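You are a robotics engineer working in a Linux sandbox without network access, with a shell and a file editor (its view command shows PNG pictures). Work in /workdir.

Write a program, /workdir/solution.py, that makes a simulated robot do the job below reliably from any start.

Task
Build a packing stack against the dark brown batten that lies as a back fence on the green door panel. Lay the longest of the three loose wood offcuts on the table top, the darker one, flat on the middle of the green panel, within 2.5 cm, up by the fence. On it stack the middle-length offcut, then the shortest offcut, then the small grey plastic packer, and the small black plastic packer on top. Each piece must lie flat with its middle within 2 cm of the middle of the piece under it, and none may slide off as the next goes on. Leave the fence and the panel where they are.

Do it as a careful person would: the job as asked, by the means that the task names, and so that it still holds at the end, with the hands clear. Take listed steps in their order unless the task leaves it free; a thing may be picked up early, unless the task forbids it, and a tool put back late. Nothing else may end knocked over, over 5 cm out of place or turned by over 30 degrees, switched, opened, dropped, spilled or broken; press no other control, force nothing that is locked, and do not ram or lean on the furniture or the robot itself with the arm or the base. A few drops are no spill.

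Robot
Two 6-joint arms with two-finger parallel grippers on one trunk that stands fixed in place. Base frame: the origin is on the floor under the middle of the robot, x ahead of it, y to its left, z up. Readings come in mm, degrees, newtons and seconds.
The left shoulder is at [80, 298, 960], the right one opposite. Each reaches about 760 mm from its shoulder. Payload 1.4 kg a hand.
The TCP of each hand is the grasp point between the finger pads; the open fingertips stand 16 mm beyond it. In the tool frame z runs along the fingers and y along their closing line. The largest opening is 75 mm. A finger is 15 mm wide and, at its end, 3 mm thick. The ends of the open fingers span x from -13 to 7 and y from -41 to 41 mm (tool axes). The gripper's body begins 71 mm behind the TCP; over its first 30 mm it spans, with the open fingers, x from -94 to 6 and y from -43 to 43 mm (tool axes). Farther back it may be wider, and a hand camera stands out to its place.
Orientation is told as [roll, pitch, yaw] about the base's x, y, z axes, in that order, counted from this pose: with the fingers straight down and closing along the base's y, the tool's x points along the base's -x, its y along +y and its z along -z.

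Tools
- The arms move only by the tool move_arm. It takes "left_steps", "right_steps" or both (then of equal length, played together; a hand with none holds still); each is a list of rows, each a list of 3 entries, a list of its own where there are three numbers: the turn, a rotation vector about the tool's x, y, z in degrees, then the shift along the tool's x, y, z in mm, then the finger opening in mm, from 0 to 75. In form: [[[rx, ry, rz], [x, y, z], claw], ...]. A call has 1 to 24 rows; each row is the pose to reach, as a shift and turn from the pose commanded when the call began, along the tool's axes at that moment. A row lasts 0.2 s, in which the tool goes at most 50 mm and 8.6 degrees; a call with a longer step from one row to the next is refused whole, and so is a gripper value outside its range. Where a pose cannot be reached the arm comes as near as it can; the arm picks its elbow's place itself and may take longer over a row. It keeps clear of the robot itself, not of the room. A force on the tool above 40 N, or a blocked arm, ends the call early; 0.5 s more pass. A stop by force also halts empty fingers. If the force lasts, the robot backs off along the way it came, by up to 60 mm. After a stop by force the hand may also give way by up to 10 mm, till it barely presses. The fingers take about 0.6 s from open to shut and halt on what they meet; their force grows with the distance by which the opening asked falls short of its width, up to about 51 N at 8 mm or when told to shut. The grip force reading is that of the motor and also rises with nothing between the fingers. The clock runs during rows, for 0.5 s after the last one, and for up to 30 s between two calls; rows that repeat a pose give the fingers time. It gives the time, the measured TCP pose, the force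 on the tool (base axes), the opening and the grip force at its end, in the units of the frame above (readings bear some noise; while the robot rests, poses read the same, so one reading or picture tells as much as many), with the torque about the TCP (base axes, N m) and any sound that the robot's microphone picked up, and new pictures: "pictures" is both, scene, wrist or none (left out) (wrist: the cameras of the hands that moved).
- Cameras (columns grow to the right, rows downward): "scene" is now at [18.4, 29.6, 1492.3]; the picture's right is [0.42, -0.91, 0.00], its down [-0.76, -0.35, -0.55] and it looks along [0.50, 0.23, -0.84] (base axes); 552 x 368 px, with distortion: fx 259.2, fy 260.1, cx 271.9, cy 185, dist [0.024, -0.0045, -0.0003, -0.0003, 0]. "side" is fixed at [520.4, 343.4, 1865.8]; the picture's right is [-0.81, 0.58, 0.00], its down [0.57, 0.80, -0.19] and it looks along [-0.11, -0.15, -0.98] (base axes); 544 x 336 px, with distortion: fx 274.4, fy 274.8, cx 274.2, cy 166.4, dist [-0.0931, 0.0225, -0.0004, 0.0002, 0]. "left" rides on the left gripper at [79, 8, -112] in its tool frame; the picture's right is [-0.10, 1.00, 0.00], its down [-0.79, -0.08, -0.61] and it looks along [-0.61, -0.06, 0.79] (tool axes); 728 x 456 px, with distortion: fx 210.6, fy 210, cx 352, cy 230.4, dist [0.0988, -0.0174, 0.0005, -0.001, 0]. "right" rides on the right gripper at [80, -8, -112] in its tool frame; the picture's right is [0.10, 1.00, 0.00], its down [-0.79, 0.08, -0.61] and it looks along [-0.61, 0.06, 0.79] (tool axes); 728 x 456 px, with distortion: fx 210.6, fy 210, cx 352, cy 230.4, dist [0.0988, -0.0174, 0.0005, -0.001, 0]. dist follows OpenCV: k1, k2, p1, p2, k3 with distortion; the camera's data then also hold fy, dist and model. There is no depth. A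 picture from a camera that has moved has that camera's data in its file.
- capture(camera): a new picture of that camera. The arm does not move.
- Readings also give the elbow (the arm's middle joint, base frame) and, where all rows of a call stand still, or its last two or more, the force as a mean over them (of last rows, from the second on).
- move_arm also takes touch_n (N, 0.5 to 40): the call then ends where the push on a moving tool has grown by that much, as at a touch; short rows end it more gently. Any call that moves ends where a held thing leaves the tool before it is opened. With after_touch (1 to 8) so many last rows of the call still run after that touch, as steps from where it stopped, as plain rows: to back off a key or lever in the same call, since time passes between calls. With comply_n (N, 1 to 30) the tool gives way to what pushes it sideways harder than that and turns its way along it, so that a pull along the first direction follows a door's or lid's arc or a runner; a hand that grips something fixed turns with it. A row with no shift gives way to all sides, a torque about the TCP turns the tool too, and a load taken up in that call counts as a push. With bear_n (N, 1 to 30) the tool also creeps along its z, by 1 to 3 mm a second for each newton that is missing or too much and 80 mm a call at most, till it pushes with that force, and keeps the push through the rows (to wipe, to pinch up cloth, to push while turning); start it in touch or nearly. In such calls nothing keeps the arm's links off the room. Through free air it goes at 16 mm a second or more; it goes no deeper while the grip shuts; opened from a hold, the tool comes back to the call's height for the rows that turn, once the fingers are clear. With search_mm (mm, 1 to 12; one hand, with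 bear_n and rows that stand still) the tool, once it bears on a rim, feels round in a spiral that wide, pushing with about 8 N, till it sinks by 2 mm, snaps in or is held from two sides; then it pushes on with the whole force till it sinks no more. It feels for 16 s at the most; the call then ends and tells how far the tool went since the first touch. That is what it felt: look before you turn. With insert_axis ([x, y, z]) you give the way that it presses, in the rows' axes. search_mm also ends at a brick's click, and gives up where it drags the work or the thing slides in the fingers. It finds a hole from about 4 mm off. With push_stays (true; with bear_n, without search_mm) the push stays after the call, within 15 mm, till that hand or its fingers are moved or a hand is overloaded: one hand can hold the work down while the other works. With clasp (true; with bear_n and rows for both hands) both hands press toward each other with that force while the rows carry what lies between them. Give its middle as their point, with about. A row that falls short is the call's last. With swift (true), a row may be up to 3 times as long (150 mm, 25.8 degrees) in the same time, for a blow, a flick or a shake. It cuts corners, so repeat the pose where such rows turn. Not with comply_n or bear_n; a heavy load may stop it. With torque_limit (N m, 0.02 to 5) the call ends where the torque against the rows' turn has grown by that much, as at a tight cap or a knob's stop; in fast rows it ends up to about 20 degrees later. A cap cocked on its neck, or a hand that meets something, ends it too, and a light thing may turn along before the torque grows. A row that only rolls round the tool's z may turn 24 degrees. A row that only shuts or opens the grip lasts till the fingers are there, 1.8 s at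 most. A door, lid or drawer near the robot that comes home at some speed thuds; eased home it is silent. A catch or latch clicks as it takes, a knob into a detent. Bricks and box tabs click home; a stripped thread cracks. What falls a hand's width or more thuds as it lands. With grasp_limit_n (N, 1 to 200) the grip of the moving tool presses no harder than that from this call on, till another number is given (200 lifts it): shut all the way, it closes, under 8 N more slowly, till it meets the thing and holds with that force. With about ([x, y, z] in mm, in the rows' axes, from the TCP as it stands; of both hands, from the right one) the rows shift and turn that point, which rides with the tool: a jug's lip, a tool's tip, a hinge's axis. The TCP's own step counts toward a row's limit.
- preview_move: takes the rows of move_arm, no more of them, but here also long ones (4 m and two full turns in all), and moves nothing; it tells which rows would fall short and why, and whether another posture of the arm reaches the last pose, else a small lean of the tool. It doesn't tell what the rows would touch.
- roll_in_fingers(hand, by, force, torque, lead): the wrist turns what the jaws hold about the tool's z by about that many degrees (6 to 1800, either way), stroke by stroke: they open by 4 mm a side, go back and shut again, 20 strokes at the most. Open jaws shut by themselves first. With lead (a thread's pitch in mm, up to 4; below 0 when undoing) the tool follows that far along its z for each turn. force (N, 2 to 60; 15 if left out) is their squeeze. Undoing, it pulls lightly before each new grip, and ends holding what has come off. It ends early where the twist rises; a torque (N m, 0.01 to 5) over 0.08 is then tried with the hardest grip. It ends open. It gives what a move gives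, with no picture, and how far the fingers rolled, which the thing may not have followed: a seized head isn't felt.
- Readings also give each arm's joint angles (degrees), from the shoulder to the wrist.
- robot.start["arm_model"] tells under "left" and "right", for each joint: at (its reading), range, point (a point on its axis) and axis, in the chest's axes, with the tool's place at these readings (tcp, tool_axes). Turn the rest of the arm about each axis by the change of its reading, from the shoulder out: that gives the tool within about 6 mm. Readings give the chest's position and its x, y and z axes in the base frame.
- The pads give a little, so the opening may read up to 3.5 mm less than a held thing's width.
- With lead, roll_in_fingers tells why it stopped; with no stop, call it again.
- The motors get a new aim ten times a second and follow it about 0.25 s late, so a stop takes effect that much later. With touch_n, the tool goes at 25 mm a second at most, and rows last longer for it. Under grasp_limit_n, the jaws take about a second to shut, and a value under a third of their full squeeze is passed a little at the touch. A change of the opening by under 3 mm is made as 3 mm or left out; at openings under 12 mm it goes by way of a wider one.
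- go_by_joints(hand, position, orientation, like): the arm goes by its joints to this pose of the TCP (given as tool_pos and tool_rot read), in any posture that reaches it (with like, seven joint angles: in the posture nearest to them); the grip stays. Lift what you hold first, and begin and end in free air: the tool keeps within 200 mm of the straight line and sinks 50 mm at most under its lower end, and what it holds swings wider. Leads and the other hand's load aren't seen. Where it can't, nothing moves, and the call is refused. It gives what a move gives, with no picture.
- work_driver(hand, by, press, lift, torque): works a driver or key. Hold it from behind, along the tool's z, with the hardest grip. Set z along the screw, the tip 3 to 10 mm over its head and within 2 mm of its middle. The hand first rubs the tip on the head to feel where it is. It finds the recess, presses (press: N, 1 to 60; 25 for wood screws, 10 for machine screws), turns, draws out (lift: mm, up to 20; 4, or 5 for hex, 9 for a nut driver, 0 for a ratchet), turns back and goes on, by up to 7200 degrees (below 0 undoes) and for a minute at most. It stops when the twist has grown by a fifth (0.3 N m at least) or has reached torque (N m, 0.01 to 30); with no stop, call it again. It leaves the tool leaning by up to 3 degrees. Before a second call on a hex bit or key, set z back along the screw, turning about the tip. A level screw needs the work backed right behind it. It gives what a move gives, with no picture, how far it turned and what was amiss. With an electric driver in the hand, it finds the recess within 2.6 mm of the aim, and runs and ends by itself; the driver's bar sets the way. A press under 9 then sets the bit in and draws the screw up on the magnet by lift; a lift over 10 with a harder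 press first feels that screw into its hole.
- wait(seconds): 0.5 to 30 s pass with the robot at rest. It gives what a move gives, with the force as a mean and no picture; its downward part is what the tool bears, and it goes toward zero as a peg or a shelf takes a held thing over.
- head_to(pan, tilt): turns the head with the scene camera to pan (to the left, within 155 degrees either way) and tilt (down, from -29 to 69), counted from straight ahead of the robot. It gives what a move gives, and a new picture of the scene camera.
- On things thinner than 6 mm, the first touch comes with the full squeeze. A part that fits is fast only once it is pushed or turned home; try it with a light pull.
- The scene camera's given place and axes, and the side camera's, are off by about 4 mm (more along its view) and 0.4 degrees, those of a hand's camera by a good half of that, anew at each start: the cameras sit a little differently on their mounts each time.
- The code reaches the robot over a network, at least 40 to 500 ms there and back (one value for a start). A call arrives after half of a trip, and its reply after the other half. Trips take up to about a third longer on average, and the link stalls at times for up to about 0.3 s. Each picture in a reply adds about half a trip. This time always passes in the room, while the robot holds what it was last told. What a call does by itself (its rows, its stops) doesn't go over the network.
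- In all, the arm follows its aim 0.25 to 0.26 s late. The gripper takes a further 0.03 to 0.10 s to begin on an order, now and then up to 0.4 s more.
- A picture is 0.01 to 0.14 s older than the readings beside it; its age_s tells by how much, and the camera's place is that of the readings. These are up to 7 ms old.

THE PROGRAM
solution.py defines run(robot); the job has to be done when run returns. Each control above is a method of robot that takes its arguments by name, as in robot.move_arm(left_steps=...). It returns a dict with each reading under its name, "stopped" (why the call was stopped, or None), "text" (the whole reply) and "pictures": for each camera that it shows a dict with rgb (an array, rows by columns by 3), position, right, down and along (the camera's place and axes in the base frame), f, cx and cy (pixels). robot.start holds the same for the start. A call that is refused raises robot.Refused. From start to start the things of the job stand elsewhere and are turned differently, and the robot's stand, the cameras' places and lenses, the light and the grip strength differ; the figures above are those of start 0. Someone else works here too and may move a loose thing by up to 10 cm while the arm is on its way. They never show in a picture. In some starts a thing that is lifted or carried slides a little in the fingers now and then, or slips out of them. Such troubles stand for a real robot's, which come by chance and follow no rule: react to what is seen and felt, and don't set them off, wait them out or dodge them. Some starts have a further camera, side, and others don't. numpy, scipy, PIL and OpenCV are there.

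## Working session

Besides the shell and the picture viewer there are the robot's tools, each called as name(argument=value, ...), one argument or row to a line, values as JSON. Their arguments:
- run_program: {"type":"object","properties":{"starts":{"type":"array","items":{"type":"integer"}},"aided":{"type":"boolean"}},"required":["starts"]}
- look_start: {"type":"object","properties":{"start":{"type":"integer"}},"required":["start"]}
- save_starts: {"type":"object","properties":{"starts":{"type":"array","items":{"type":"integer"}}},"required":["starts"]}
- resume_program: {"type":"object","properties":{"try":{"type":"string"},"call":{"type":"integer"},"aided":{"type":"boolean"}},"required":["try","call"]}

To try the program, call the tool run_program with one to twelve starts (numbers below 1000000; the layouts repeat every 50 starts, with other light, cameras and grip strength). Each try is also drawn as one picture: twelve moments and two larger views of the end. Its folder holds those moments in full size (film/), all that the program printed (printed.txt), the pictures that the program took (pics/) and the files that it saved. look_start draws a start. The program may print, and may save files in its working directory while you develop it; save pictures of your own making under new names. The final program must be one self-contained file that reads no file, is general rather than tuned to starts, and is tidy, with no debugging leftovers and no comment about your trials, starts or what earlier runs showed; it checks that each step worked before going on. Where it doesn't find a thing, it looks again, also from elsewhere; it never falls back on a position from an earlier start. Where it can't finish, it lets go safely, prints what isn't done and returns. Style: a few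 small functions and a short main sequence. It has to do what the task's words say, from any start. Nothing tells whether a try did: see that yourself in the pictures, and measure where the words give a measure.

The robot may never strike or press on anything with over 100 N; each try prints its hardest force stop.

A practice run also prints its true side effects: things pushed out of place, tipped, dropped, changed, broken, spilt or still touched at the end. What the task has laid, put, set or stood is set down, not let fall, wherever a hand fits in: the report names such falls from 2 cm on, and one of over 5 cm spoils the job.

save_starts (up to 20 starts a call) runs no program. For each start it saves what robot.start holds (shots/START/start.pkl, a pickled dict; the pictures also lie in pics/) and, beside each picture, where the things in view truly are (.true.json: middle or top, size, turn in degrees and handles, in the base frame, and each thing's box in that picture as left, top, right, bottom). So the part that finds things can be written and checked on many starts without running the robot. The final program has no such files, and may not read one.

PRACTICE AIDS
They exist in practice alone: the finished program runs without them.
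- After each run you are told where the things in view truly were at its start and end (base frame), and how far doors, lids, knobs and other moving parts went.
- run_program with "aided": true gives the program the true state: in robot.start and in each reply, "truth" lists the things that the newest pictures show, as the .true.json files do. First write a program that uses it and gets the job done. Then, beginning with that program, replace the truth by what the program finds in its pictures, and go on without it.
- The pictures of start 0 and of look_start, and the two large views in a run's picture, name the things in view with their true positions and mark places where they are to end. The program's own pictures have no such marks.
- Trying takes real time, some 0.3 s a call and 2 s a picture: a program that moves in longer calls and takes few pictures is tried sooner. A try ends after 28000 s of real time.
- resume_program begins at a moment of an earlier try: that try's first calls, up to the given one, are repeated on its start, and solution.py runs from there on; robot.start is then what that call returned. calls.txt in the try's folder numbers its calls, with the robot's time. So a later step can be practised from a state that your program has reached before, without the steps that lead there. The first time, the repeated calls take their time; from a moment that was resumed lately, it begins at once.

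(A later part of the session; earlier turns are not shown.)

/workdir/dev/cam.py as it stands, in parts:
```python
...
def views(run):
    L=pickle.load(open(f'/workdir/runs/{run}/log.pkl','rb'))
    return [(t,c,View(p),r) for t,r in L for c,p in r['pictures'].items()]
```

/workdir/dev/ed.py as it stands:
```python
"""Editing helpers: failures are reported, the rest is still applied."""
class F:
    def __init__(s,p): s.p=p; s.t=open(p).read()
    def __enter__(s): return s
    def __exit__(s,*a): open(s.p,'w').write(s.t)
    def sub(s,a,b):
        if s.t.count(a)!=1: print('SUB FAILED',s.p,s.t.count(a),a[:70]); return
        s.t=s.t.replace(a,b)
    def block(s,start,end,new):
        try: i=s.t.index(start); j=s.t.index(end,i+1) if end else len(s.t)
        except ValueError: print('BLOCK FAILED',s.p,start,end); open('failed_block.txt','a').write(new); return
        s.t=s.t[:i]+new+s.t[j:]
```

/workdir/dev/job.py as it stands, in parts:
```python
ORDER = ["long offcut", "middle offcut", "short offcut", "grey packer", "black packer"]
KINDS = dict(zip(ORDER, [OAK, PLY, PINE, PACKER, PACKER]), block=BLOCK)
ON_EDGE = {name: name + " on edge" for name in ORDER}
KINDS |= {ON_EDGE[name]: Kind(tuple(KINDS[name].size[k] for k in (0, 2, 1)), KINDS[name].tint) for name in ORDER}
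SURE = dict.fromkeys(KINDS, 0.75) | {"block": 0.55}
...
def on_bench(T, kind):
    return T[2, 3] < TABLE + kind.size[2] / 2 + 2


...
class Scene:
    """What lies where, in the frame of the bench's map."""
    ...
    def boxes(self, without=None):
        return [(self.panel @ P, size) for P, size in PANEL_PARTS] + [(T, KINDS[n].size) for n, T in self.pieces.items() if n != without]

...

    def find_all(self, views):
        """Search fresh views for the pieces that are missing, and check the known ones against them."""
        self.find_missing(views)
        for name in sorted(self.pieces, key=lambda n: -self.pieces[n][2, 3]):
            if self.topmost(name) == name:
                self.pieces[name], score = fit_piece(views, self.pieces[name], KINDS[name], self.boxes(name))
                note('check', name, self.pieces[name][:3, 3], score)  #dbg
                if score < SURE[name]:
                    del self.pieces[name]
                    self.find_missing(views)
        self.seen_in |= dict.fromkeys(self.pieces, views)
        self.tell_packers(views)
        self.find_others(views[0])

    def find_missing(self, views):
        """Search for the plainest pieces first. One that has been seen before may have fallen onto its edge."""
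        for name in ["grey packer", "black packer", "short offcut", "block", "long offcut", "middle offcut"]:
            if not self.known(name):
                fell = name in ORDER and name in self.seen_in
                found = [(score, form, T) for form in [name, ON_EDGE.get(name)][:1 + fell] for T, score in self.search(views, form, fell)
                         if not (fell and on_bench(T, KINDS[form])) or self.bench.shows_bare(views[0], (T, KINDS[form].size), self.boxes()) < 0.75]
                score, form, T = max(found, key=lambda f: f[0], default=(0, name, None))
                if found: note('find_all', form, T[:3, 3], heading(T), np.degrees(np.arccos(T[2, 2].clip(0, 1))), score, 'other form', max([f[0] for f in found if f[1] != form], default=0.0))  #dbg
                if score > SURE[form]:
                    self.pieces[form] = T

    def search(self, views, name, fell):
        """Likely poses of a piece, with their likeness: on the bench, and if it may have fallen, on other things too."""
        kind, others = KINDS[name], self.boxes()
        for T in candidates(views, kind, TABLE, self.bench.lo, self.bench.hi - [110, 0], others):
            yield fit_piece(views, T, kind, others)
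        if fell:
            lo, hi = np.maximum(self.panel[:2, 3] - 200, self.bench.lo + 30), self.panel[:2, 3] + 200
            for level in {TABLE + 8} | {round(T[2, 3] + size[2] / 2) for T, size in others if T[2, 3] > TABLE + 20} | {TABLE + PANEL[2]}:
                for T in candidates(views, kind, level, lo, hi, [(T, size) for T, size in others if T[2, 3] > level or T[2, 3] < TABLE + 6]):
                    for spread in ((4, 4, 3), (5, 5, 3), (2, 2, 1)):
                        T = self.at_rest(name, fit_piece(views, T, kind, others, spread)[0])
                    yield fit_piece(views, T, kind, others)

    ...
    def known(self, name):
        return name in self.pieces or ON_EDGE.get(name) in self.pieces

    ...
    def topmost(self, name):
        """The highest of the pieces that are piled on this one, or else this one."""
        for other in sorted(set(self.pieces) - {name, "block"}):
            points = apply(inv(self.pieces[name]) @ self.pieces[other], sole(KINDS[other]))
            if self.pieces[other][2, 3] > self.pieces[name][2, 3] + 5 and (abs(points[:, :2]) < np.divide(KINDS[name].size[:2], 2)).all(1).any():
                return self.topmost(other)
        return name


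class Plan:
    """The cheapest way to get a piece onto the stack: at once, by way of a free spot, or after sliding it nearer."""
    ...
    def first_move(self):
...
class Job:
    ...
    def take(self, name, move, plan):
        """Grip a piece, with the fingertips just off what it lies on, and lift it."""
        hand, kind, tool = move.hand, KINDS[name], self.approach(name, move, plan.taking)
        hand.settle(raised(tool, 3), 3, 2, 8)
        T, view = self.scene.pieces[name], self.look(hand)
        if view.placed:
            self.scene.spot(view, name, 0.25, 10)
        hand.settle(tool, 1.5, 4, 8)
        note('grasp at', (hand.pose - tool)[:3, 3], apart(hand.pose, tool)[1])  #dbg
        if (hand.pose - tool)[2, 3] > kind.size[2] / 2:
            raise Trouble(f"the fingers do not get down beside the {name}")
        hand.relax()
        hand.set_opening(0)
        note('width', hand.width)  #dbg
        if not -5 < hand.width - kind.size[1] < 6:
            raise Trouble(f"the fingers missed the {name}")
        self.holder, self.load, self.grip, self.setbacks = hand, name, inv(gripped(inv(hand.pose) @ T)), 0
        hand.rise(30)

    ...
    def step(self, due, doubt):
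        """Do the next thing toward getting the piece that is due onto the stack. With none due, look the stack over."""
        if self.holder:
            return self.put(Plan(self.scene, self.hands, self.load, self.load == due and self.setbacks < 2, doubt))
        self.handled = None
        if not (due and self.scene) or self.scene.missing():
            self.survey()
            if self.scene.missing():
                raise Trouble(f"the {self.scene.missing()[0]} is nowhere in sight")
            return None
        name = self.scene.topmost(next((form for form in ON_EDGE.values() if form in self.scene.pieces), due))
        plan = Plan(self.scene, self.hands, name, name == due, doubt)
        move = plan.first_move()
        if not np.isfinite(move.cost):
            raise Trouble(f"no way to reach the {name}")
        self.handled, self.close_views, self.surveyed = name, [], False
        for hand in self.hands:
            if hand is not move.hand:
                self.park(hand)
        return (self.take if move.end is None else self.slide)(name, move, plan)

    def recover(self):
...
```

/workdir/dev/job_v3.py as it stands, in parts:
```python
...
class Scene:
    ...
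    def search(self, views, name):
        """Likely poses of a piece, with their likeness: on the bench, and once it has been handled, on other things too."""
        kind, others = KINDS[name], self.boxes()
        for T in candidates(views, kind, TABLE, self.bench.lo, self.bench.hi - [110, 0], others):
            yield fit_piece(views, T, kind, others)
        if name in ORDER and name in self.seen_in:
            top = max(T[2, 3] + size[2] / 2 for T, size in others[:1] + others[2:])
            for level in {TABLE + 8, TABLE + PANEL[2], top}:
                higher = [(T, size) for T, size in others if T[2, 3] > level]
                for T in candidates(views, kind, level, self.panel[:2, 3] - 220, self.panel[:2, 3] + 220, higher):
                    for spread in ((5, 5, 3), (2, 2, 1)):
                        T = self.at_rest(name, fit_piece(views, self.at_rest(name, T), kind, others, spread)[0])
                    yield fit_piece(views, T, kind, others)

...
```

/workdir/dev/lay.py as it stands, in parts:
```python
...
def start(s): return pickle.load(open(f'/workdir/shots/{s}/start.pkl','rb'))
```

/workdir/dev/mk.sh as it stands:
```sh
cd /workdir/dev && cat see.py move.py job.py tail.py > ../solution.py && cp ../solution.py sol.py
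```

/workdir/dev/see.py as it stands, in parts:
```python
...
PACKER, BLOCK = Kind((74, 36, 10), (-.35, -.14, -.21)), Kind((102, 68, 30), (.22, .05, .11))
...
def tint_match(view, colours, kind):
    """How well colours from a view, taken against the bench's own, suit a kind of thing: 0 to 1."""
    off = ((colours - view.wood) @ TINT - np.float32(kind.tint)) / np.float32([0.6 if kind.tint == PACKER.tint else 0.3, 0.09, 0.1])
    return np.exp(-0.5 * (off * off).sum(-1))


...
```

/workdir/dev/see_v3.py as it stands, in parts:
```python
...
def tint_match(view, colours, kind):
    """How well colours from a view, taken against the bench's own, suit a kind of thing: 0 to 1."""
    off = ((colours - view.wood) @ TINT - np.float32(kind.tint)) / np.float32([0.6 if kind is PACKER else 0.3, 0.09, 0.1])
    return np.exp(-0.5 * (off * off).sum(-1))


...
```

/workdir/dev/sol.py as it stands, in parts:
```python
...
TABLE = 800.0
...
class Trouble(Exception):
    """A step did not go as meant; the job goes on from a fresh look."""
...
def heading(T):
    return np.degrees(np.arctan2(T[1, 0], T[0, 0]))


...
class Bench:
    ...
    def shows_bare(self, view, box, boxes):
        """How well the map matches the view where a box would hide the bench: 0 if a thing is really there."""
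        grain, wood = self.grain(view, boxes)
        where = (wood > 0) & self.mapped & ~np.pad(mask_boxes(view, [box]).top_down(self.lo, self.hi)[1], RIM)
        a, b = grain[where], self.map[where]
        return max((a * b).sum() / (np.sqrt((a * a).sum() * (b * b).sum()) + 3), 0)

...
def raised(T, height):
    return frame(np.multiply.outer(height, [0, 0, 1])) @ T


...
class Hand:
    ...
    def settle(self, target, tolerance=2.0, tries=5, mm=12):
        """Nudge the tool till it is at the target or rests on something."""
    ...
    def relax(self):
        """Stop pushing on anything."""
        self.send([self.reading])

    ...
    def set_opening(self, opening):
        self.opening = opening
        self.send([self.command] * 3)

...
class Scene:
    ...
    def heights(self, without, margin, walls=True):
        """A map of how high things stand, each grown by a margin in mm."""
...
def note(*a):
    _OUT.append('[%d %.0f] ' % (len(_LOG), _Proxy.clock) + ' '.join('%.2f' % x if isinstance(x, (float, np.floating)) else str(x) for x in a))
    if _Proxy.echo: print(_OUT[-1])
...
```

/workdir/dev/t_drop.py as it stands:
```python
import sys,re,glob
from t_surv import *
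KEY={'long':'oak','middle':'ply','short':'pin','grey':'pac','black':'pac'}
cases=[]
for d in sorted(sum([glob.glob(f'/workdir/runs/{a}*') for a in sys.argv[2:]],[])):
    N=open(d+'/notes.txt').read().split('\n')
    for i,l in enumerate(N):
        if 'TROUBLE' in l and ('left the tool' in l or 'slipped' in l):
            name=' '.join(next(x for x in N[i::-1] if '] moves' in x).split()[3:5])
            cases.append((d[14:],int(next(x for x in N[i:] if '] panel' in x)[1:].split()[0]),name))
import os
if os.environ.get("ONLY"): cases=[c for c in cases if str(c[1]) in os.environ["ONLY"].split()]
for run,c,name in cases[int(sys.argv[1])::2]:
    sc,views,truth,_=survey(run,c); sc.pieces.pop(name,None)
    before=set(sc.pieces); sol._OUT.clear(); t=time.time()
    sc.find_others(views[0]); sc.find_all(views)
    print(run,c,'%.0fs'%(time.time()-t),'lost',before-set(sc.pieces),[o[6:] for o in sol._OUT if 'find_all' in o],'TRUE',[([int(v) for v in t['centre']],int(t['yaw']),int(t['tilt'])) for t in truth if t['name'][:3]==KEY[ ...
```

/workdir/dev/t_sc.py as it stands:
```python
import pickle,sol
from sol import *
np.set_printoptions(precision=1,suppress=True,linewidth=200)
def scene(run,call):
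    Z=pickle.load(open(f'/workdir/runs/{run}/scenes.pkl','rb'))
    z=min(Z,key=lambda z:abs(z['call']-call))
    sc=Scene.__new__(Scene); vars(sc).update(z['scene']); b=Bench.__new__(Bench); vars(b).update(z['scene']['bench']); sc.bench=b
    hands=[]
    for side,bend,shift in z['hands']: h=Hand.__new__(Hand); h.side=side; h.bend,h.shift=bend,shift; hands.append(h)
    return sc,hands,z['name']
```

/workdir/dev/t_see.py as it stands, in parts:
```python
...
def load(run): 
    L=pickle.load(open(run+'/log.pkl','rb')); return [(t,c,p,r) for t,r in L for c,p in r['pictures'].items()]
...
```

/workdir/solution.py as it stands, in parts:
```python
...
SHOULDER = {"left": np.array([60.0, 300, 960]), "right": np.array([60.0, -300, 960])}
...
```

```bash
cd /workdir/dev; export OMP_NUM_THREADS=1 OPENBLAS_NUM_THREADS=1
cat > e.py <<'EOF'
from ed import F
with F('job.py') as s:
    s.sub('''        hand.settle(tool, 1.5, 4, 8)
        note('grasp at\'''','''        hand.settle(raised(tool, 0 if on_bench(T, kind) else 1.5), 1.5, 4, 8)
        note('grasp at\'''')
    s.sub('''        hand.relax()
        hand.set_opening(0)
''','''        if on_bench(T, kind):
            hand.relax()
        hand.set_opening(0)
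''')
    s.sub('''if not -5 < hand.width - kind.size[1] < 6:''','''if not -5 < hand.width - kind.size[1] < 3:''')
    s.sub('''            if self.pieces[other][2, 3] > self.pieces[name][2, 3] + 5 and (abs(points[:, :2]) < np.divide(KINDS[name].size[:2], 2)).all(1).any():
''','''            if self.pieces[other][2, 3] > self.pieces[name][2, 3] + 5 and (abs(points - [0, 0, half[2]]) < [*half[:2] - 4, 7]).all(1).any():
''')
    s.sub('''        """The highest of the pieces that are piled on this one, or else this one."""
''','''        """The highest of the pieces that are piled on this one, or else this one."""
        half = np.divide(KINDS[name].size, 2)
''')
    s.block('''    def find_missing(self, views):''','''    def search(''','''    def find_missing(self, views):
        """Search for the plainest pieces first. One that has been seen before may have fallen onto its edge."""
        for name in ["grey packer", "black packer", "short offcut", "block", "long offcut", "middle offcut"]:
            if not self.known(name):
                fell = name in ORDER and name in self.seen_in
                found = [(score * (self.plausible(views[0], T, KINDS[form]) if fell else 1), form, T)
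                         for form in [name, ON_EDGE.get(name)][:1 + fell] for T, score in self.search(views, form, fell)]
                score, form, T = max(found, key=lambda f: f[0])
                note('find_all', form, T[:3, 3], heading(T), np.degrees(np.arccos(T[2, 2].clip(0, 1))), score, 'other form', max([f[0] for f in found if f[1] != form], default=0.0))  #dbg
                if score > SURE[form]:
                    self.pieces[form] = T

    def plausible(self, head, T, kind):
        """How far to trust a find: not at all where the bench shows bare, and less where its twin lies."""
        if on_bench(T, kind) and self.bench.shows_bare(head, (T, kind.size), self.boxes()) > 0.75:
            return 0
        return 0.65 if any(KINDS[n].tint == kind.tint and np.linalg.norm((P - T)[:2, 3]) < 25 for n, P in self.pieces.items()) else 1

''')
    s.sub('''if T[2, 3] > level or T[2, 3] < TABLE + 6]''','''if T[2, 3] > level]''')
    s.sub('''        plan = Plan(self.scene, self.hands, name, name == due, doubt)
        move = plan.first_move()
        if not np.isfinite(move.cost):
            raise Trouble(f"no way to reach the {name}")
        self.handled, self.close_views, self.surveyed = name, [], False
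''','''        self.handled, self.close_views, self.surveyed = name, [], False
        plan = Plan(self.scene, self.hands, name, name == due, doubt)
        move = plan.first_move()
        if not np.isfinite(move.cost):
            raise Trouble(f"no way to reach the {name}")
''')
EOF
python e.py && sh mk.sh
export ONLY="256 283 351 260 162 333"
(python t_drop.py 0 017 018_start59 018_start66 018_start61 018_start54 > /tmp/d0.txt 2>&1 &  python t_drop.py 1 017 018_start59 018_start66 018_start61 018_start54 > /tmp/d1.txt 2>&1; wait); sort /tmp/d0.txt /tmp/d1.txt | sed 's/find_all //g; s/lost set() //; s/017_start//'; grep -E "check|find_all" /workdir/runs/018_start66/notes.txt | tail -8
```

```text
53 333 118s ['black packer [482.7  13.9 821. ] 25.99 0.00 1.46 other form 1.01'] TRUE [([463, 69, 878], -179, 0), ([489, 14, 821], 26, 180)]
55 256 103s ['grey packer on edge [ 444.4 -134.8  869. ] 28.06 0.00 1.63 other form 1.14'] TRUE [([443, -146, 869], -152, 90), ([646, -260, 805], -90, 0)]
018_start54 162 101s ['short offcut [ 468.  -123.5  838.6] 92.30 22.50 1.75 other form 1.06'] TRUE [([331, -258, 838], -90, 0), ([456, -123, 838], -87, 24)]
018_start59 283 118s ['black packer [503.1 -26.  856. ] 77.08 0.00 1.73 other form 1.54'] TRUE [([448, 45, 878], -106, 0), ([551, -178, 832], -90, 0), ([495, -28, 856], -103, 0)]
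018_start61 260 138s ['black packer [470.8 -19.1 857.5] 97.93 5.60 1.58 other form 1.08'] TRUE [([422, -3, 878], -89, 0), ([532, -211, 832], -92, 0), ([420, -3, 878], -92, 0), ([468, -23, 858], -82, 176)]
018_start66 351 136s ['black packer [881.2 328.7 805. ] 81.47 0.00 1.02 other form 0.80'] TRUE [([489, 79, 878], -171, 0), ([521, -281, 831], -91, 0), ([499, 48, 834], -169, 90)]
[351 832] check block [ 453.2 -412.6  815. ] 1.06
[381 934] find_all black packer [485.   56.6 888. ] 6.67 0.00 1.19 other form 1.10
[381 934] check black packer [485.   56.7 888. ] 1.19
[381 934] check block [ 451.4 -412.2  815. ] 1.23
[434 1068] check black packer [497.2  72.1 888. ] 0.66
[434 1068] find_all black packer on edge [806.7 -37.5 818. ] 48.31 0.00 1.36 other form 1.29
[434 1068] check grey packer [504.2  73.7 878. ] 1.56
[434 1068] check block [ 451.8 -412.   815. ] 1.20
```

```bash
cd /workdir/dev; export OMP_NUM_THREADS=1 OPENBLAS_NUM_THREADS=1
cat > e.py <<'EOF'
from ed import F
with F('see.py') as s:
    s.sub("0.6 if kind.tint == PACKER.tint else 0.3","0.6 if kind is PACKER else 0.3")
with F('job.py') as s:
    s.sub('''ON_EDGE = {name: name + " on edge" for name in ORDER}''','''ON_EDGE = {name: name + " on edge" for name in ORDER[:3]}''')
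    s.sub('''KINDS[name].tint) for name in ORDER}''','''KINDS[name].tint) for name in ON_EDGE}''')
    s.sub('''                found = [(score * (self.plausible(views[0], T, KINDS[form]) if fell else 1), form, T)
                         for form in [name, ON_EDGE.get(name)][:1 + fell] for T, score in self.search(views, form, fell)]
''','''                forms = [name, ON_EDGE[name]] if fell and name in ON_EDGE else [name]
                found = [(score * (self.plausible(views[0], T, KINDS[form]) if fell else 1), form, T)
                         for form in forms for T, score in self.search(views, form, fell)]
''')
    s.sub("One that has been seen before may have fallen onto its edge.","An offcut that has been seen before may have fallen onto its edge.")
    s.sub("any(KINDS[n].tint == kind.tint and","any(KINDS[n] is kind and")
EOF
python e.py && sh mk.sh
cat > res.py <<'EOF'

_LIMIT = 4200
_init, _plaus, _run2 = Scene.__init__, Scene.plausible, run
def _i(s, head):
    _init(s, head); s.seen_in = {n: [] for n in ORDER[:2]}
Scene.__init__ = _i
Scene.plausible = lambda s, head, T, kind: 1
class _R2:
    def __init__(s, r):
        s._r = r; s.start = dict(r.wait(seconds=0.5))
        s.start['pictures'] = {side: r.capture(camera=side)['pictures'][side] for side in SHOULDER}
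    def __getattr__(s, n): return getattr(s._r, n)
def run(robot): _run2(_R2(robot))
EOF
cat res.py >> ../solution.py; grep -n "TROUBLE" /workdir/runs/017_start51/notes.txt /workdir/runs/017_start73/notes.txt | head -8 | cut -c1-120; sed -n 100,112p /workdir/runs/017_start51/calls.txt | cut -c1-100;  sed -n 112,122p /workdir/runs/017_start73/calls.txt | cut -c1-100
```

```text
/workdir/runs/017_start51/notes.txt:39:[33 110] TROUBLE test drop, slipped
/workdir/runs/017_start51/notes.txt:128:[101 276] TROUBLE test drop, slipped
/workdir/runs/017_start51/notes.txt:146:[121 358] TROUBLE the middle offcut is not where it should be
/workdir/runs/017_start51/notes.txt:169:[144 444] TROUBLE the middle offcut is not where it should be
/workdir/runs/017_start51/notes.txt:187:[164 532] TROUBLE the middle offcut is not where it should be
/workdir/runs/017_start51/notes.txt:205:[184 618] TROUBLE the middle offcut is not where it should be
/workdir/runs/017_start51/notes.txt:242:[216 718] TROUBLE the fingers missed the middle offcut
/workdir/runs/017_start51/notes.txt:260:[237 808] TROUBLE the middle offcut is not where it should be
100 274.4 s move_arm
101 276.1 s move_arm
102 277.1 s move_arm
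103 278.6 s move_arm
104 278.8 s capture
105 281.4 s move_arm
106 287.0 s move_arm
107 288.4 s head_to
108 293.1 s move_arm
109 293.3 s capture
110 296.7 s move_arm
111 296.9 s capture
112 301.9 s move_arm
112 274.0 s move_arm
113 275.6 s move_arm
114 276.5 s move_arm
115 277.9 s move_arm
116 278.0 s capture
117 281.1 s move_arm
118 286.5 s move_arm
119 287.3 s move_arm
120 288.5 s head_to
121 293.2 s move_arm
122 293.3 s capture
```

resume_program(
  try="017_start51",
  call=106,
  aided=true,
)

```text
start 51: the program ran to its end; ended at 744 s after 207 calls; force stops 0; side effects: offcut tipped; picture: runs/019_start51/film.png
truly, at the start (base frame, mm): oak offcut middle [290.0, 153.0, 809.0], turned -90.0 degrees; small door middle [440.0, -118.0, 808.0], turned -90.0 degrees; plywood offcut middle [486.0, 233.0, 809.0], turned -90.0 degrees; pine offcut middle [345.0, -357.0, 809.0], turned -90.0 degrees; packer middle [573.0, -410.0, 805.0], turned -90.0 degrees; packer middle [587.0, -245.0, 805.0], turned -90.0 degrees; old batten middle [501.0, -118.0, 833.0], turned -90.0 degrees; sanding block middle [350.0, -578.0, 815.0], turned -160.0 degrees; pot of worktop oil middle [650.0, -50.0, 833.0], turned -90.0 degrees
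truly, at the end (base frame, mm): oak offcut middle [445.0, -117.0, 825.0], turned -90.0 degrees; small door middle [440.0, -118.0, 808.0], turned -90.0 degrees; plywood offcut middle [447.0, -116.0, 844.0], turned -89.0 degrees; pine offcut middle [450.0, -116.0, 863.0], turned -90.0 degrees; packer middle [453.0, -112.0, 878.0], turned 90.0 degrees; packer middle [455.0, -110.0, 888.0], turned 92.0 degrees
truly, parts that move: first old screw head turns from 0 (shut) to 360 (open) degrees: -0 at the start, -0 to -0 on the way, -0 at the end; second old screw head turns from 0 (shut) to 360 (open) degrees: -0 at the start, -0 to -0 on the way, 0 at the end
The stack is built.
```

resume_program(
  try="017_start73",
  call=119,
  aided=true,
)

```text
start 73: the program ran to its end; ended at 720 s after 178 calls; force stops 0; side effects: offcut tipped; picture: runs/020_start73/film.png
truly, at the start (base frame, mm): oak offcut middle [345.0, 168.0, 809.0], turned -90.0 degrees; small door middle [441.0, -127.0, 808.0], turned -40.0 degrees; plywood offcut middle [560.0, 172.0, 809.0], turned -90.0 degrees; pine offcut middle [298.0, -374.0, 809.0], turned -90.0 degrees; packer middle [548.0, -359.0, 805.0], turned -90.0 degrees; packer middle [506.0, -476.0, 805.0], turned -90.0 degrees; first old screw head middle [404.0, -16.0, 851.0], turned to -0.0 degrees (shut 0.0, open 360.0); old batten middle [480.0, -80.0, 833.0], turned -40.0 degrees; sanding block middle [400.0, -574.0, 815.0], turned -160.0 degrees
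truly, at the end (base frame, mm): oak offcut middle [443.0, -122.0, 825.0], turned 139.0 degrees; small door middle [441.0, -127.0, 808.0], turned -40.0 degrees; plywood offcut middle [444.0, -123.0, 844.0], turned 138.0 degrees; pine offcut middle [443.0, -122.0, 863.0], turned 138.0 degrees; packer middle [442.0, -121.0, 878.0], turned 138.0 degrees; packer middle [443.0, -122.0, 888.0], turned -43.0 degrees
truly, parts that move: first old screw head turns from 0 (shut) to 360 (open) degrees: -0 at the start, -0 to -0 on the way, -0 at the end; second old screw head turns from 0 (shut) to 360 (open) degrees: -0 at the start, -0 to -0 on the way, -0 at the end
The stack is built.
```

```bash
cd /workdir/dev; sh mk.sh; tail -3 ../solution.py | cut -c1-80
```

```text
    finally:
        note('real time', _time.time() - _T0)
        _pk.dump((robot.start, _LOG), open('log.pkl', 'wb')); _pk.dump(_SNAP, op
```

run_program(
  starts=[100,101,102,103,104,105,106,107,108,109,110,111],
  aided=true,
)

```text
start 100: the program ran to its end; ended at 616 s after 289 calls; force stops 0; side effects: none; picture: runs/021_start100/film.png
truly, at the start (base frame, mm): oak offcut middle [347.0, 446.0, 809.0], turned -90.0 degrees; small door middle [587.0, 223.0, 808.0], turned -90.0 degrees; plywood offcut middle [549.0, 542.0, 809.0], turned -90.0 degrees; pine offcut middle [479.0, -108.0, 809.0], turned -90.0 degrees; packer middle [542.0, -142.0, 805.0], turned -90.0 degrees; packer middle [652.0, -86.0, 805.0], turned -90.0 degrees; old batten middle [648.0, 223.0, 833.0], turned -90.0 degrees; sanding block middle [450.0, -317.0, 815.0], turned -160.0 degrees
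truly, at the end (base frame, mm): oak offcut middle [589.0, 221.0, 825.0], turned -90.0 degrees; small door middle [587.0, 223.0, 808.0], turned -90.0 degrees; plywood offcut middle [587.0, 219.0, 844.0], turned 90.0 degrees; pine offcut middle [591.0, 218.0, 863.0], turned -91.0 degrees; packer middle [595.0, 216.0, 878.0], turned -90.0 degrees; packer middle [602.0, 213.0, 888.0], turned -93.0 degrees; sanding block middle [450.0, -317.0, 815.0], turned -160.0 degrees
truly, parts that move: second old screw head turns from 0 (shut) to 360 (open) degrees: -0 at the start, -0 to -0 on the way, 0 at the end; first old screw head turns from 0 (shut) to 360 (open) degrees: 0 at the start, 0 to 0 on the way, 0 at the end
the long offcut does not get down to its place
the long offcut does not get down to its place
The stack is built.

start 101: the program ran to its end; ended at 631 s after 268 calls; force stops 0; side effects: none; picture: runs/021_start101/film.png
truly, at the start (base frame, mm): oak offcut middle [290.0, 153.0, 809.0], turned -90.0 degrees; small door middle [440.0, -118.0, 808.0], turned -90.0 degrees; plywood offcut middle [486.0, 233.0, 809.0], turned -90.0 degrees; pine offcut middle [345.0, -357.0, 809.0], turned -90.0 degrees; packer middle [573.0, -410.0, 805.0], turned -90.0 degrees; packer middle [587.0, -245.0, 805.0], turned -90.0 degrees; second old screw head middle [501.0, -218.0, 851.0], turned to -0.0 degrees (shut 0.0, open 360.0); old batten middle [501.0, -118.0, 833.0], turned -90.0 degrees; sanding block middle [350.0, -578.0, 815.0], turned -160.0 degrees; pot of worktop oil middle [650.0, -50.0, 833.0], turned -90.0 degrees
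truly, at the end (base frame, mm): oak offcut middle [440.0, -118.0, 825.0], turned -90.0 degrees; small door middle [440.0, -118.0, 808.0], turned -90.0 degrees; plywood offcut middle [440.0, -117.0, 844.0], turned -90.0 degrees; pine offcut middle [437.0, -116.0, 863.0], turned -90.0 degrees; packer middle [436.0, -117.0, 878.0], turned 90.0 degrees; packer middle [439.0, -118.0, 888.0], turned 87.0 degrees; second old screw head middle [501.0, -218.0, 851.0], turned to -0.0 degrees (shut 0.0, open 360.0)
truly, parts that move: second old screw head turns from 0 (shut) to 360 (open) degrees: -0 at the start, -0 to -0 on the way, -0 at the end; first old screw head turns from 0 (shut) to 360 (open) degrees: -0 at the start, -0 to -0 on the way, -0 at the end
the middle offcut is not where it should be
the right arm stopped: stopped in row 6 (right hand): the held thing left the tool; the commanded pose is now the measured one
The stack is built.

start 102: the program ran to its end; ended at 449 s after 202 calls; force stops 0; side effects: none; picture: runs/021_start102/film.png
truly, at the start (base frame, mm): oak offcut middle [465.0, 282.0, 809.0], turned -90.0 degrees; small door middle [375.0, -93.0, 808.0], turned 2.0 degrees; plywood offcut middle [531.0, 255.0, 809.0], turned -90.0 degrees; pine offcut middle [308.0, -324.0, 809.0], turned -90.0 degrees; packer middle [405.0, -380.0, 805.0], turned -90.0 degrees; packer middle [663.0, -319.0, 805.0], turned -90.0 degrees; first old screw head middle [273.0, -36.0, 851.0], turned to -0.0 degrees (shut 0.0, open 360.0); old batten middle [373.0, -32.0, 833.0], turned 2.0 degrees; second old screw head middle [473.0, -29.0, 851.0], turned to -0.0 degrees (shut 0.0, open 360.0); sanding block middle [350.0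, -562.0, 815.0], turned -160.0 degrees; pot of worktop oil middle [650.0, -50.0, 833.0], turned -90.0 degrees
truly, at the end (base frame, mm): oak offcut middle [376.0, -88.0, 825.0], turned -178.0 degrees; small door middle [375.0, -93.0, 808.0], turned 2.0 degrees; plywood offcut middle [375.0, -87.0, 844.0], turned -178.0 degrees; pine offcut middle [373.0, -87.0, 863.0], turned -178.0 degrees; packer middle [371.0, -87.0, 878.0], turned -178.0 degrees; packer middle [370.0, -86.0, 888.0], turned -177.0 degrees
truly, parts that move: first old screw head turns from 0 (shut) to 360 (open) degrees: -0 at the start, -0 to -0 on the way, -0 at the end; second old screw head turns from 0 (shut) to 360 (open) degrees: -0 at the start, -0 to -0 on the way, -0 at the end
The stack is built.

start 103: the program ran to its end; ended at 418 s after 185 calls; force stops 0; side effects: none; picture: runs/021_start103/film.png
truly, at the start (base frame, mm): oak offcut middle [395.0, 339.0, 809.0], turned -90.0 degrees; small door middle [464.0, 64.0, 808.0], turned 2.0 degrees; plywood offcut middle [463.0, 320.0, 809.0], turned -90.0 degrees; pine offcut middle [428.0, -319.0, 809.0], turned -90.0 degrees; packer middle [502.0, -188.0, 805.0], turned -90.0 degrees; packer middle [556.0, -296.0, 805.0], turned -90.0 degrees; first old screw head middle [362.0, 121.0, 851.0], turned to -0.0 degrees (shut 0.0, open 360.0); old batten middle [462.0, 125.0, 833.0], turned 2.0 degrees; sanding block middle [404.0, -460.0, 815.0], turned -160.0 degrees
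truly, at the end (base frame, mm): oak offcut middle [464.0, 68.0, 825.0], turned -178.0 degrees; small door middle [464.0, 64.0, 808.0], turned 2.0 degrees; plywood offcut middle [463.0, 68.0, 844.0], turned -178.0 degrees; pine offcut middle [464.0, 68.0, 863.0], turned -177.0 degrees; packer middle [465.0, 69.0, 878.0], turned -177.0 degrees; packer middle [466.0, 69.0, 888.0], turned -177.0 degrees
truly, parts that move: first old screw head turns from 0 (shut) to 360 (open) degrees: -0 at the start, -0 to -0 on the way, -0 at the end; second old screw head turns from 0 (shut) to 360 (open) degrees: -0 at the start, -0 to -0 on the way, -0 at the end
The stack is built.

start 104: the program ran to its end; ended at 634 s after 283 calls; force stops 0; side effects: none; picture: runs/021_start104/film.png
truly, at the start (base frame, mm): oak offcut middle [399.0, 320.0, 809.0], turned -90.0 degrees; small door middle [408.0, 15.0, 808.0], turned -74.0 degrees; plywood offcut middle [583.0, 350.0, 809.0], turned -90.0 degrees; pine offcut middle [333.0, -258.0, 809.0], turned -90.0 degrees; packer middle [446.0, -371.0, 805.0], turned -90.0 degrees; packer middle [702.0, -271.0, 805.0], turned -90.0 degrees; first old screw head middle [438.0, 128.0, 851.0], turned to -0.0 degrees (shut 0.0, open 360.0); old batten middle [467.0, 32.0, 833.0], turned -74.0 degrees; sanding block middle [400.0, -477.0, 815.0], turned -160.0 degrees
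truly, at the end (base frame, mm): oak offcut middle [411.0, 15.0, 825.0], turned 107.0 degrees; small door middle [408.0, 15.0, 808.0], turned -74.0 degrees; plywood offcut middle [409.0, 19.0, 844.0], turned -73.0 degrees; pine offcut middle [407.0, 17.0, 863.0], turned -73.0 degrees; packer middle [404.0, 19.0, 878.0], turned -73.0 degrees; packer middle [408.0, 18.0, 888.0], turned -73.0 degrees
truly, parts that move: first old screw head turns from 0 (shut) to 360 (open) degrees: -0 at the start, -0 to -0 on the way, -0 at the end; second old screw head turns from 0 (shut) to 360 (open) degrees: -0 at the start, -0 to -0 on the way, -0 at the end
the short offcut is not where it should be
the short offcut does not get down to its place
the short offcut does not get down to its place
no room to lay the short offcut down
no room to lay the short offcut down
no room to lay the short offcut down
The stack is built.

start 105: the program ran to its end; ended at 608 s after 266 calls; force stops 0; side effects: none; picture: runs/021_start105/film.png
truly, at the start (base frame, mm): oak offcut middle [365.0, 178.0, 809.0], turned -90.0 degrees; small door middle [406.0, -99.0, 808.0], turned -161.0 degrees; plywood offcut middle [567.0, 214.0, 809.0], turned -90.0 degrees; pine offcut middle [436.0, -382.0, 809.0], turned -90.0 degrees; packer middle [543.0, -347.0, 805.0], turned -90.0 degrees; packer middle [646.0, -260.0, 805.0], turned -90.0 degrees; second old screw head middle [331.0, -189.0, 851.0], turned to 0.0 degrees (shut 0.0, open 360.0); old batten middle [426.0, -157.0, 833.0], turned -161.0 degrees; sanding block middle [400.0, -539.0, 815.0], turned -160.0 degrees
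truly, at the end (base frame, mm): oak offcut middle [409.0, -102.0, 825.0], turned 19.0 degrees; small door middle [406.0, -99.0, 808.0], turned -161.0 degrees; plywood offcut middle [408.0, -102.0, 844.0], turned 18.0 degrees; pine offcut middle [408.0, -101.0, 863.0], turned -162.0 degrees; packer middle [409.0, -101.0, 878.0], turned -162.0 degrees; packer middle [405.0, -104.0, 888.0], turned 18.0 degrees; old batten middle [426.0, -157.0, 833.0], turned -161.0 degrees
truly, parts that move: second old screw head turns from 0 (shut) to 360 (open) degrees: 0 at the start, 0 to 0 on the way, -0 at the end; first old screw head turns from 0 (shut) to 360 (open) degrees: 0 at the start, 0 to 0 on the way, -0 at the end
the left arm stopped: stopped in row 5 (left hand): the held thing left the tool; the commanded pose is now the measured one
The stack is built.

start 106: the program ran to its end; ended at 509 s after 225 calls; force stops 0; side effects: none; picture: runs/021_start106/film.png
truly, at the start (base frame, mm): oak offcut middle [481.0, 364.0, 809.0], turned -90.0 degrees; small door middle [548.0, 4.0, 808.0], turned 91.0 degrees; plywood offcut middle [592.0, 334.0, 809.0], turned -90.0 degrees; pine offcut middle [354.0, -143.0, 809.0], turned -90.0 degrees; packer middle [619.0, -211.0, 805.0], turned -90.0 degrees; packer middle [723.0, -294.0, 805.0], turned -90.0 degrees; first old screw head middle [489.0, -97.0, 851.0], turned to -0.0 degrees (shut 0.0, open 360.0); old batten middle [487.0, 3.0, 833.0], turned 91.0 degrees; sanding block middle [450.0, -443.0, 815.0], turned -160.0 degrees
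truly, at the end (base frame, mm): oak offcut middle [544.0, 2.0, 825.0], turned 90.0 degrees; small door middle [548.0, 4.0, 808.0], turned 91.0 degrees; plywood offcut middle [541.0, 1.0, 844.0], turned 91.0 degrees; pine offcut middle [541.0, 1.0, 863.0], turned -89.0 degrees; packer middle [539.0, 6.0, 878.0], turned -89.0 degrees; packer middle [537.0, 6.0, 888.0], turned -89.0 degrees
truly, parts that move: first old screw head turns from 0 (shut) to 360 (open) degrees: -0 at the start, -0 to -0 on the way, 0 at the end; second old screw head turns from 0 (shut) to 360 (open) degrees: -0 at the start, -0 to -0 on the way, 0 at the end
The stack is built.

start 107: the program ran to its end; ended at 534 s after 121 calls; force stops 0; side effects: none; picture: runs/021_start107/film.png
truly, at the start (base frame, mm): oak offcut middle [375.0, 252.0, 809.0], turned -90.0 degrees; small door middle [439.0, -76.0, 808.0], turned 60.0 degrees; plywood offcut middle [561.0, 214.0, 809.0], turned -90.0 degrees; pine offcut middle [344.0, -406.0, 809.0], turned -90.0 degrees; packer middle [404.0, -346.0, 805.0], turned -90.0 degrees; packer middle [612.0, -472.0, 805.0], turned -90.0 degrees; first old screw head middle [336.0, -132.0, 851.0], turned to 0.0 degrees (shut 0.0, open 360.0); old batten middle [386.0, -46.0, 833.0], turned 60.0 degrees; sanding block middle [400.0, -542.0, 815.0], turned -160.0 degrees
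truly, at the end (base frame, mm): oak offcut middle [375.0, 252.0, 809.0], turned -90.0 degrees; small door middle [439.0, -76.0, 808.0], turned 60.0 degrees; plywood offcut middle [561.0, 214.0, 809.0], turned -90.0 degrees; pine offcut middle [344.0, -406.0, 809.0], turned -90.0 degrees; packer middle [404.0, -346.0, 805.0], turned -90.0 degrees; packer middle [612.0, -472.0, 805.0], turned -90.0 degrees
truly, parts that move: first old screw head turns from 0 (shut) to 360 (open) degrees: 0 at the start, 0 to 0 on the way, 0 at the end; second old screw head turns from 0 (shut) to 360 (open) degrees: 0 at the start, 0 to 0 on the way, 0 at the end
no way to reach the long offcut
no way to reach the long offcut
no way to reach the long offcut
no way to reach the long offcut
no way to reach the long offcut
no way to reach the long offcut
no way to reach the long offcut
no way to reach the long offcut
no way to reach the long offcut
Not done: the long offcut and what goes on it.

start 108: the program ran to its end; ended at 531 s after 203 calls; force stops 0; side effects: none; picture: runs/021_start108/film.png
truly, at the start (base frame, mm): oak offcut middle [344.0, 304.0, 809.0], turned -90.0 degrees; small door middle [396.0, -55.0, 808.0], turned 80.0 degrees; plywood offcut middle [438.0, 211.0, 809.0], turned -90.0 degrees; pine offcut middle [296.0, -298.0, 809.0], turned -90.0 degrees; packer middle [511.0, -457.0, 805.0], turned -90.0 degrees; packer middle [719.0, -402.0, 805.0], turned -90.0 degrees; second old screw head middle [354.0, 54.0, 851.0], turned to -0.0 degrees (shut 0.0, open 360.0); old batten middle [336.0, -44.0, 833.0], turned 80.0 degrees; first old screw head middle [318.0, -143.0, 851.0], turned to -0.0 degrees (shut 0.0,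 open 360.0); sanding block middle [400.0, -553.0, 815.0], turned -160.0 degrees
truly, at the end (base frame, mm): oak offcut middle [390.0, -56.0, 825.0], turned 79.0 degrees; small door middle [396.0, -55.0, 808.0], turned 80.0 degrees; plywood offcut middle [390.0, -53.0, 844.0], turned 79.0 degrees; pine offcut middle [390.0, -54.0, 863.0], turned -101.0 degrees; packer middle [391.0, -51.0, 878.0], turned 79.0 degrees; packer middle [390.0, -52.0, 888.0], turned -101.0 degrees
truly, parts that move: second old screw head turns from 0 (shut) to 360 (open) degrees: -0 at the start, -0 to -0 on the way, -0 at the end; first old screw head turns from 0 (shut) to 360 (open) degrees: -0 at the start, -0 to -0 on the way, -0 at the end
The stack is built.

start 109: the program ran to its end; ended at 519 s after 221 calls; force stops 0; side effects: none; picture: runs/021_start109/film.png
truly, at the start (base frame, mm): oak offcut middle [395.0, 402.0, 809.0], turned -90.0 degrees; small door middle [447.0, 46.0, 808.0], turned -106.0 degrees; plywood offcut middle [520.0, 418.0, 809.0], turned -90.0 degrees; pine offcut middle [405.0, -230.0, 809.0], turned -90.0 degrees; packer middle [537.0, -353.0, 805.0], turned -90.0 degrees; packer middle [554.0, -178.0, 805.0], turned -90.0 degrees; old batten middle [506.0, 29.0, 833.0], turned -106.0 degrees; sanding block middle [400.0, -422.0, 815.0], turned -160.0 degrees
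truly, at the end (base frame, mm): oak offcut middle [448.0, 45.0, 825.0], turned 74.0 degrees; small door middle [447.0, 46.0, 808.0], turned -106.0 degrees; plywood offcut middle [448.0, 45.0, 844.0], turned 74.0 degrees; pine offcut middle [450.0, 47.0, 863.0], turned -106.0 degrees; packer middle [454.0, 47.0, 878.0], turned -107.0 degrees; packer middle [454.0, 46.0, 888.0], turned -108.0 degrees; sanding block middle [400.0, -422.0, 815.0], turned -160.0 degrees
truly, parts that move: first old screw head turns from 0 (shut) to 360 (open) degrees: 0 at the start, 0 to 0 on the way, -0 at the end; second old screw head turns from 0 (shut) to 360 (open) degrees: 0 at the start, 0 to 0 on the way, -0 at the end
the grey packer is not where it should be
The stack is built.

start 110: the program ran to its end; ended at 390 s after 181 calls; force stops 0; side effects: none; picture: runs/021_start110/film.png
truly, at the start (base frame, mm): oak offcut middle [419.0, 310.0, 809.0], turned -90.0 degrees; small door middle [397.0, 6.0, 808.0], turned -106.0 degrees; plywood offcut middle [474.0, 304.0, 809.0], turned -90.0 degrees; pine offcut middle [381.0, -269.0, 809.0], turned -90.0 degrees; packer middle [542.0, -328.0, 805.0], turned -90.0 degrees; packer middle [477.0, -216.0, 805.0], turned -90.0 degrees; second old screw head middle [429.0, -107.0, 851.0], turned to 0.0 degrees (shut 0.0, open 360.0); old batten middle [456.0, -10.0, 833.0], turned -106.0 degrees; first old screw head middle [483.0, 86.0, 851.0], turned to 0.0 degrees (shut 0.0, open 360.0); sanding block middle [400.0, -429.0, 815.0], turned -160.0 degrees; pot of worktop oil middle [700.0, -50.0, 833.0], turned -90.0 degrees
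truly, at the end (base frame, mm): oak offcut middle [397.0, 5.0, 825.0], turned 75.0 degrees; small door middle [397.0, 6.0, 808.0], turned -106.0 degrees; plywood offcut middle [396.0, 5.0, 844.0], turned 74.0 degrees; pine offcut middle [397.0, 6.0, 863.0], turned -106.0 degrees; packer middle [398.0, 4.0, 878.0], turned -106.0 degrees; packer middle [398.0, 5.0, 888.0], turned -107.0 degrees; sanding block middle [400.0, -429.0, 815.0], turned -160.0 degrees; second old screw head middle [429.0, -107.0, 851.0], turned to 0.0 degrees (shut 0.0, open 360.0)
truly, parts that move: second old screw head turns from 0 (shut) to 360 (open) degrees: 0 at the start, 0 to 0 on the way, 0 at the end; first old screw head turns from 0 (shut) to 360 (open) degrees: 0 at the start, 0 to 0 on the way, 0 at the end
The stack is built.

start 111: the program ran to its end; ended at 458 s after 197 calls; force stops 0; side effects: none; picture: runs/021_start111/film.png
truly, at the start (base frame, mm): oak offcut middle [274.0, 290.0, 809.0], turned -90.0 degrees; small door middle [424.0, -1.0, 808.0], turned -89.0 degrees; plywood offcut middle [429.0, 390.0, 809.0], turned -90.0 degrees; pine offcut middle [361.0, -276.0, 809.0], turned -90.0 degrees; packer middle [471.0, -295.0, 805.0], turned -90.0 degrees; packer middle [652.0, -181.0, 805.0], turned -90.0 degrees; second old screw head middle [487.0, -100.0, 851.0], turned to 0.0 degrees (shut 0.0, open 360.0); old batten middle [485.0, 0.0, 833.0], turned -89.0 degrees; first old screw head middle [483.0, 100.0, 851.0], turned to 0.0 degrees (shut 0.0, open 360.0); sanding block middle [350.0, -475.0, 815.0], turned -160.0 degrees; pot of worktop oil middle [650.0, -50.0, 833.0], turned -90.0 degrees
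truly, at the end (base frame, mm): oak offcut middle [426.0, -3.0, 825.0], turned -89.0 degrees; small door middle [424.0, -1.0, 808.0], turned -89.0 degrees; plywood offcut middle [427.0, -4.0, 844.0], turned 91.0 degrees; pine offcut middle [426.0, -5.0, 863.0], turned -89.0 degrees; packer middle [426.0, -4.0, 878.0], turned -89.0 degrees; packer middle [425.0, -4.0, 888.0], turned -89.0 degrees
truly, parts that move: second old screw head turns from 0 (shut) to 360 (open) degrees: 0 at the start, 0 to 0 on the way, -0 at the end; first old screw head turns from 0 (shut) to 360 (open) degrees: 0 at the start, 0 to 0 on the way, -0 at the end
The stack is built.
```

```bash
cd /workdir/dev; export OMP_NUM_THREADS=1 OPENBLAS_NUM_THREADS=1; head -24 /workdir/runs/021_start107/notes.txt | cut -c1-150; grep -E "panel" /workdir/runs/017_start57/notes.txt | head -1; echo; grep -B14 -A3 "does not get down" /workdir/runs/021_start100/notes.txt | head -40 | cut -c1-130
```

```text
[9 19] mount [ 0.4  1.  -2. ]
[9 19] look left 0.59 [ 300.8  264.2 1072.3] [-1.8  1.9 -1.3] [-1.8  1.9 -1.3] 3.42
[9 19] look left 0.55 [ 466.3  265.2 1050.6] [-2.2 -5.3 -0.2] [-4.5 -3.1 -1.5] 3.74
[15 34] mount [ 6.3 -0.9 -2.9]
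[15 34] look right 0.57 [ 300.6 -263.6 1073.1] [-0.3  5.   5.5] [-0.3  5.   5.5] 5.23
[15 34] look right 0.36 [ 468.1 -257.5 1056.8] [-1.8 -0.8 -0.5] [-1.6  3.7  5. ] 5.41
[17 42] find_all grey packer [138.3 444.4 805. ] 179.55 0.00 1.71 other form 0.00
[17 42] find_all black packer [ 139.6 -445.7  805. ] 1.15 0.00 1.48 other form 0.00
[17 42] find_all short offcut [ 343.3 -405.   809.5] 89.79 0.00 1.98 other form 0.00
[17 42] find_all block [ 376.6 -527.4  815. ] 166.43 0.00 1.13 other form 0.00
[17 42] find_all long offcut [368.5 250.5 809.5] 86.65 0.00 1.08 other form 0.00
[17 42] find_all middle offcut [193.5 178.  809.5] 91.14 0.00 0.98 other form 0.00
[17 42] check block [ 383.1 -524.9  815. ] 1.13
[17 42] check short offcut [ 343.3 -405.   809.5] 1.98
[17 42] check long offcut [373.6 251.1 809.5] 1.27
[17 42] check middle offcut [193.6 178.  809.5] 0.97
[17 42] check grey packer [138.3 444.4 805. ] 1.71
[17 42] check black packer [ 139.4 -445.7  805. ] 1.47
[17 42] shades [-0.73]
[17 42] panel [ 81.7  -8.7 808. ] 90.60 bench [-166.3 -664.7] [483.7 585.3]
[17 42] moves long offcut [(inf, 'left', False), (inf, 'right', False), (inf, 'left', True), (inf, 'right', True)]
[17 42] TROUBLE no way to reach the long offcut
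[22 81] look left 0.61 [ 301.1  153.1 1073.9] [1.2 5.8 1.2] [-0.7 -0.5 -0.8] 3.45
[22 81] look left 0.55 [ 469.8  160.3 1053.7] [-0.5 -3.1 -0.5] [-2.2 -2.1 -1.2] 3.25
[17 50] panel [436.2 -76.3 808. ] 59.56 bench [ 278.8 -567.4] [928.8 682.6]

[34 113] aim 3.54 [604.6 216.  834.5] 46.00
[34 113] settle [-1.4 -0.3 19.6] 11.56 lead [ 1.6 -2.2  3.6]
[35 116] settle [-2.5  0.1 -7.1] 1.07 lead [ 0.9 -0.9 -1.7]
[36 117] settle [-0.8 -0.  -5.9] 0.67 lead [ 2.3 -0.8  9.5]
[37 118] settle [-0.3 -0.2 -3.9] 0.30 lead [ 2.4 -0.6 13.1]
[37 118] settle [-0.3 -0.2 31.1] 0.30 lead [ 2.4 -0.6 13.1]
[38 120] settle [ 1.  -0.3 10.7] 0.77 lead [-1.6  0.5 -9.9]
[39 121] settle [ 1.5 -0.4  7.8] 0.86 lead [ -3.5   1.  -18.3]
[40 121] look left 0.73 [606.7 215.4 859.8] [ 0.4 -1.9  0.4] [11.  -7.5  7. ] 3.11
[40 121] load -2.21 0.07 1.11 1.11
[40 121] aim 3.44 [604.6 216.  834.5] 46.00
[40 121] settle [ 2.5 -2.5 19.6] 1.28 lead [ -4.1   1.1 -17.7]
[40 121] settle [ 2.5 -2.5 25.6] 1.28 lead [ -4.1   1.1 -17.7]
[40 121] release at [ 2.5 -2.5 25.6] 1.28 True
[40 121] TROUBLE the long offcut does not get down to its place
[43 125] look left 0.75 [605.8 213.  914.9] [-1.5  0.9 -0.7] [ 9.5 -6.6  6.5] 3.01
[43 125] load -12.28 9.76 0.88 1.05
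[43 125] destination [605.5 215.4 825.5] 90.53
--
[45 128] look left 0.84 [603.6 215.  902. ] [-0.3 -0.5  0.2] [ 9.2 -7.1  6.6] 3.11
[45 128] load -11.41 8.88 1.03 1.10
[45 128] aim 3.58 [604.6 216.  834.5] 46.00
[45 128] settle [-1.2 -1.6 14.7] 1.22 lead [ 1.   1.1 -2.6]
[46 131] settle [ 0.6 -0.9  0.2] 0.53 lead [ 1.4  1.9 -4.8]
[46 131] settle [ 0.6 -0.9 35.2] 0.53 lead [ 1.4  1.9 -4.8]
[47 132] settle [-0.8  0.1  6.4] 0.24 lead [ -0.4   1.6 -13.7]
[48 134] settle [-0.1 -0.5  3.1] 0.46 lead [ -0.7   2.  -16.8]
[49 134] look left 0.82 [605.2 215.  855.3] [ 1.7 -0.6 -0. ] [10.9 -7.6  6.6] 3.10
[49 134] load -0.83 -3.18 1.18 1.18
[49 134] aim 3.44 [604.6 216.  834.5] 46.00
[49 134] settle [ 2.3 -1.6 14.8] 0.51 lead [ -1.4   2.6 -16.5]
[49 134] settle [ 2.3 -1.6 20.8] 0.51 lead [ -1.4   2.6 -16.5]
[49 134] release at [ 2.3 -1.6 20.8] 0.51 True
[49 134] TROUBLE the long offcut does not get down to its place
[52 138] look left 0.85 [606.6 214.  915.6] [-1.9  0.8 -0.3] [ 9.  -6.9  6.4] 3.02
[52 138] load -4.78 -0.64 0.85 1.06
[52 138] destination [446.2 232.5 809.5] 85.26
```

```bash
cd /workdir/dev; export OMP_NUM_THREADS=1 OPENBLAS_NUM_THREADS=1; python - <<'EOF'
import pickle,cv2,numpy as np
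from t_sc import *
_,L=pickle.load(open('/workdir/runs/021_start107/log.pkl','rb'))
p=next(c for n,k,c in L if n=='head_to')['pictures']['scene']; im=cv2.imdecode(p['rgb'],1)[...,::-1]
sc,h,n=scene('021_start107',17)
H=sc.heights('x',2,walls=False); H=np.uint8(((H-800)*3).clip(0,255))[150:650,100:900][::-1,::-1]
H=cv2.resize(cv2.cvtColor(H,cv2.COLOR_GRAY2BGR),(883,552))
cv2.imwrite('/workdir/v/a.png',np.hstack([cv2.resize(im,(828,552)),H]))
EOF
```

```text
(no output)
```

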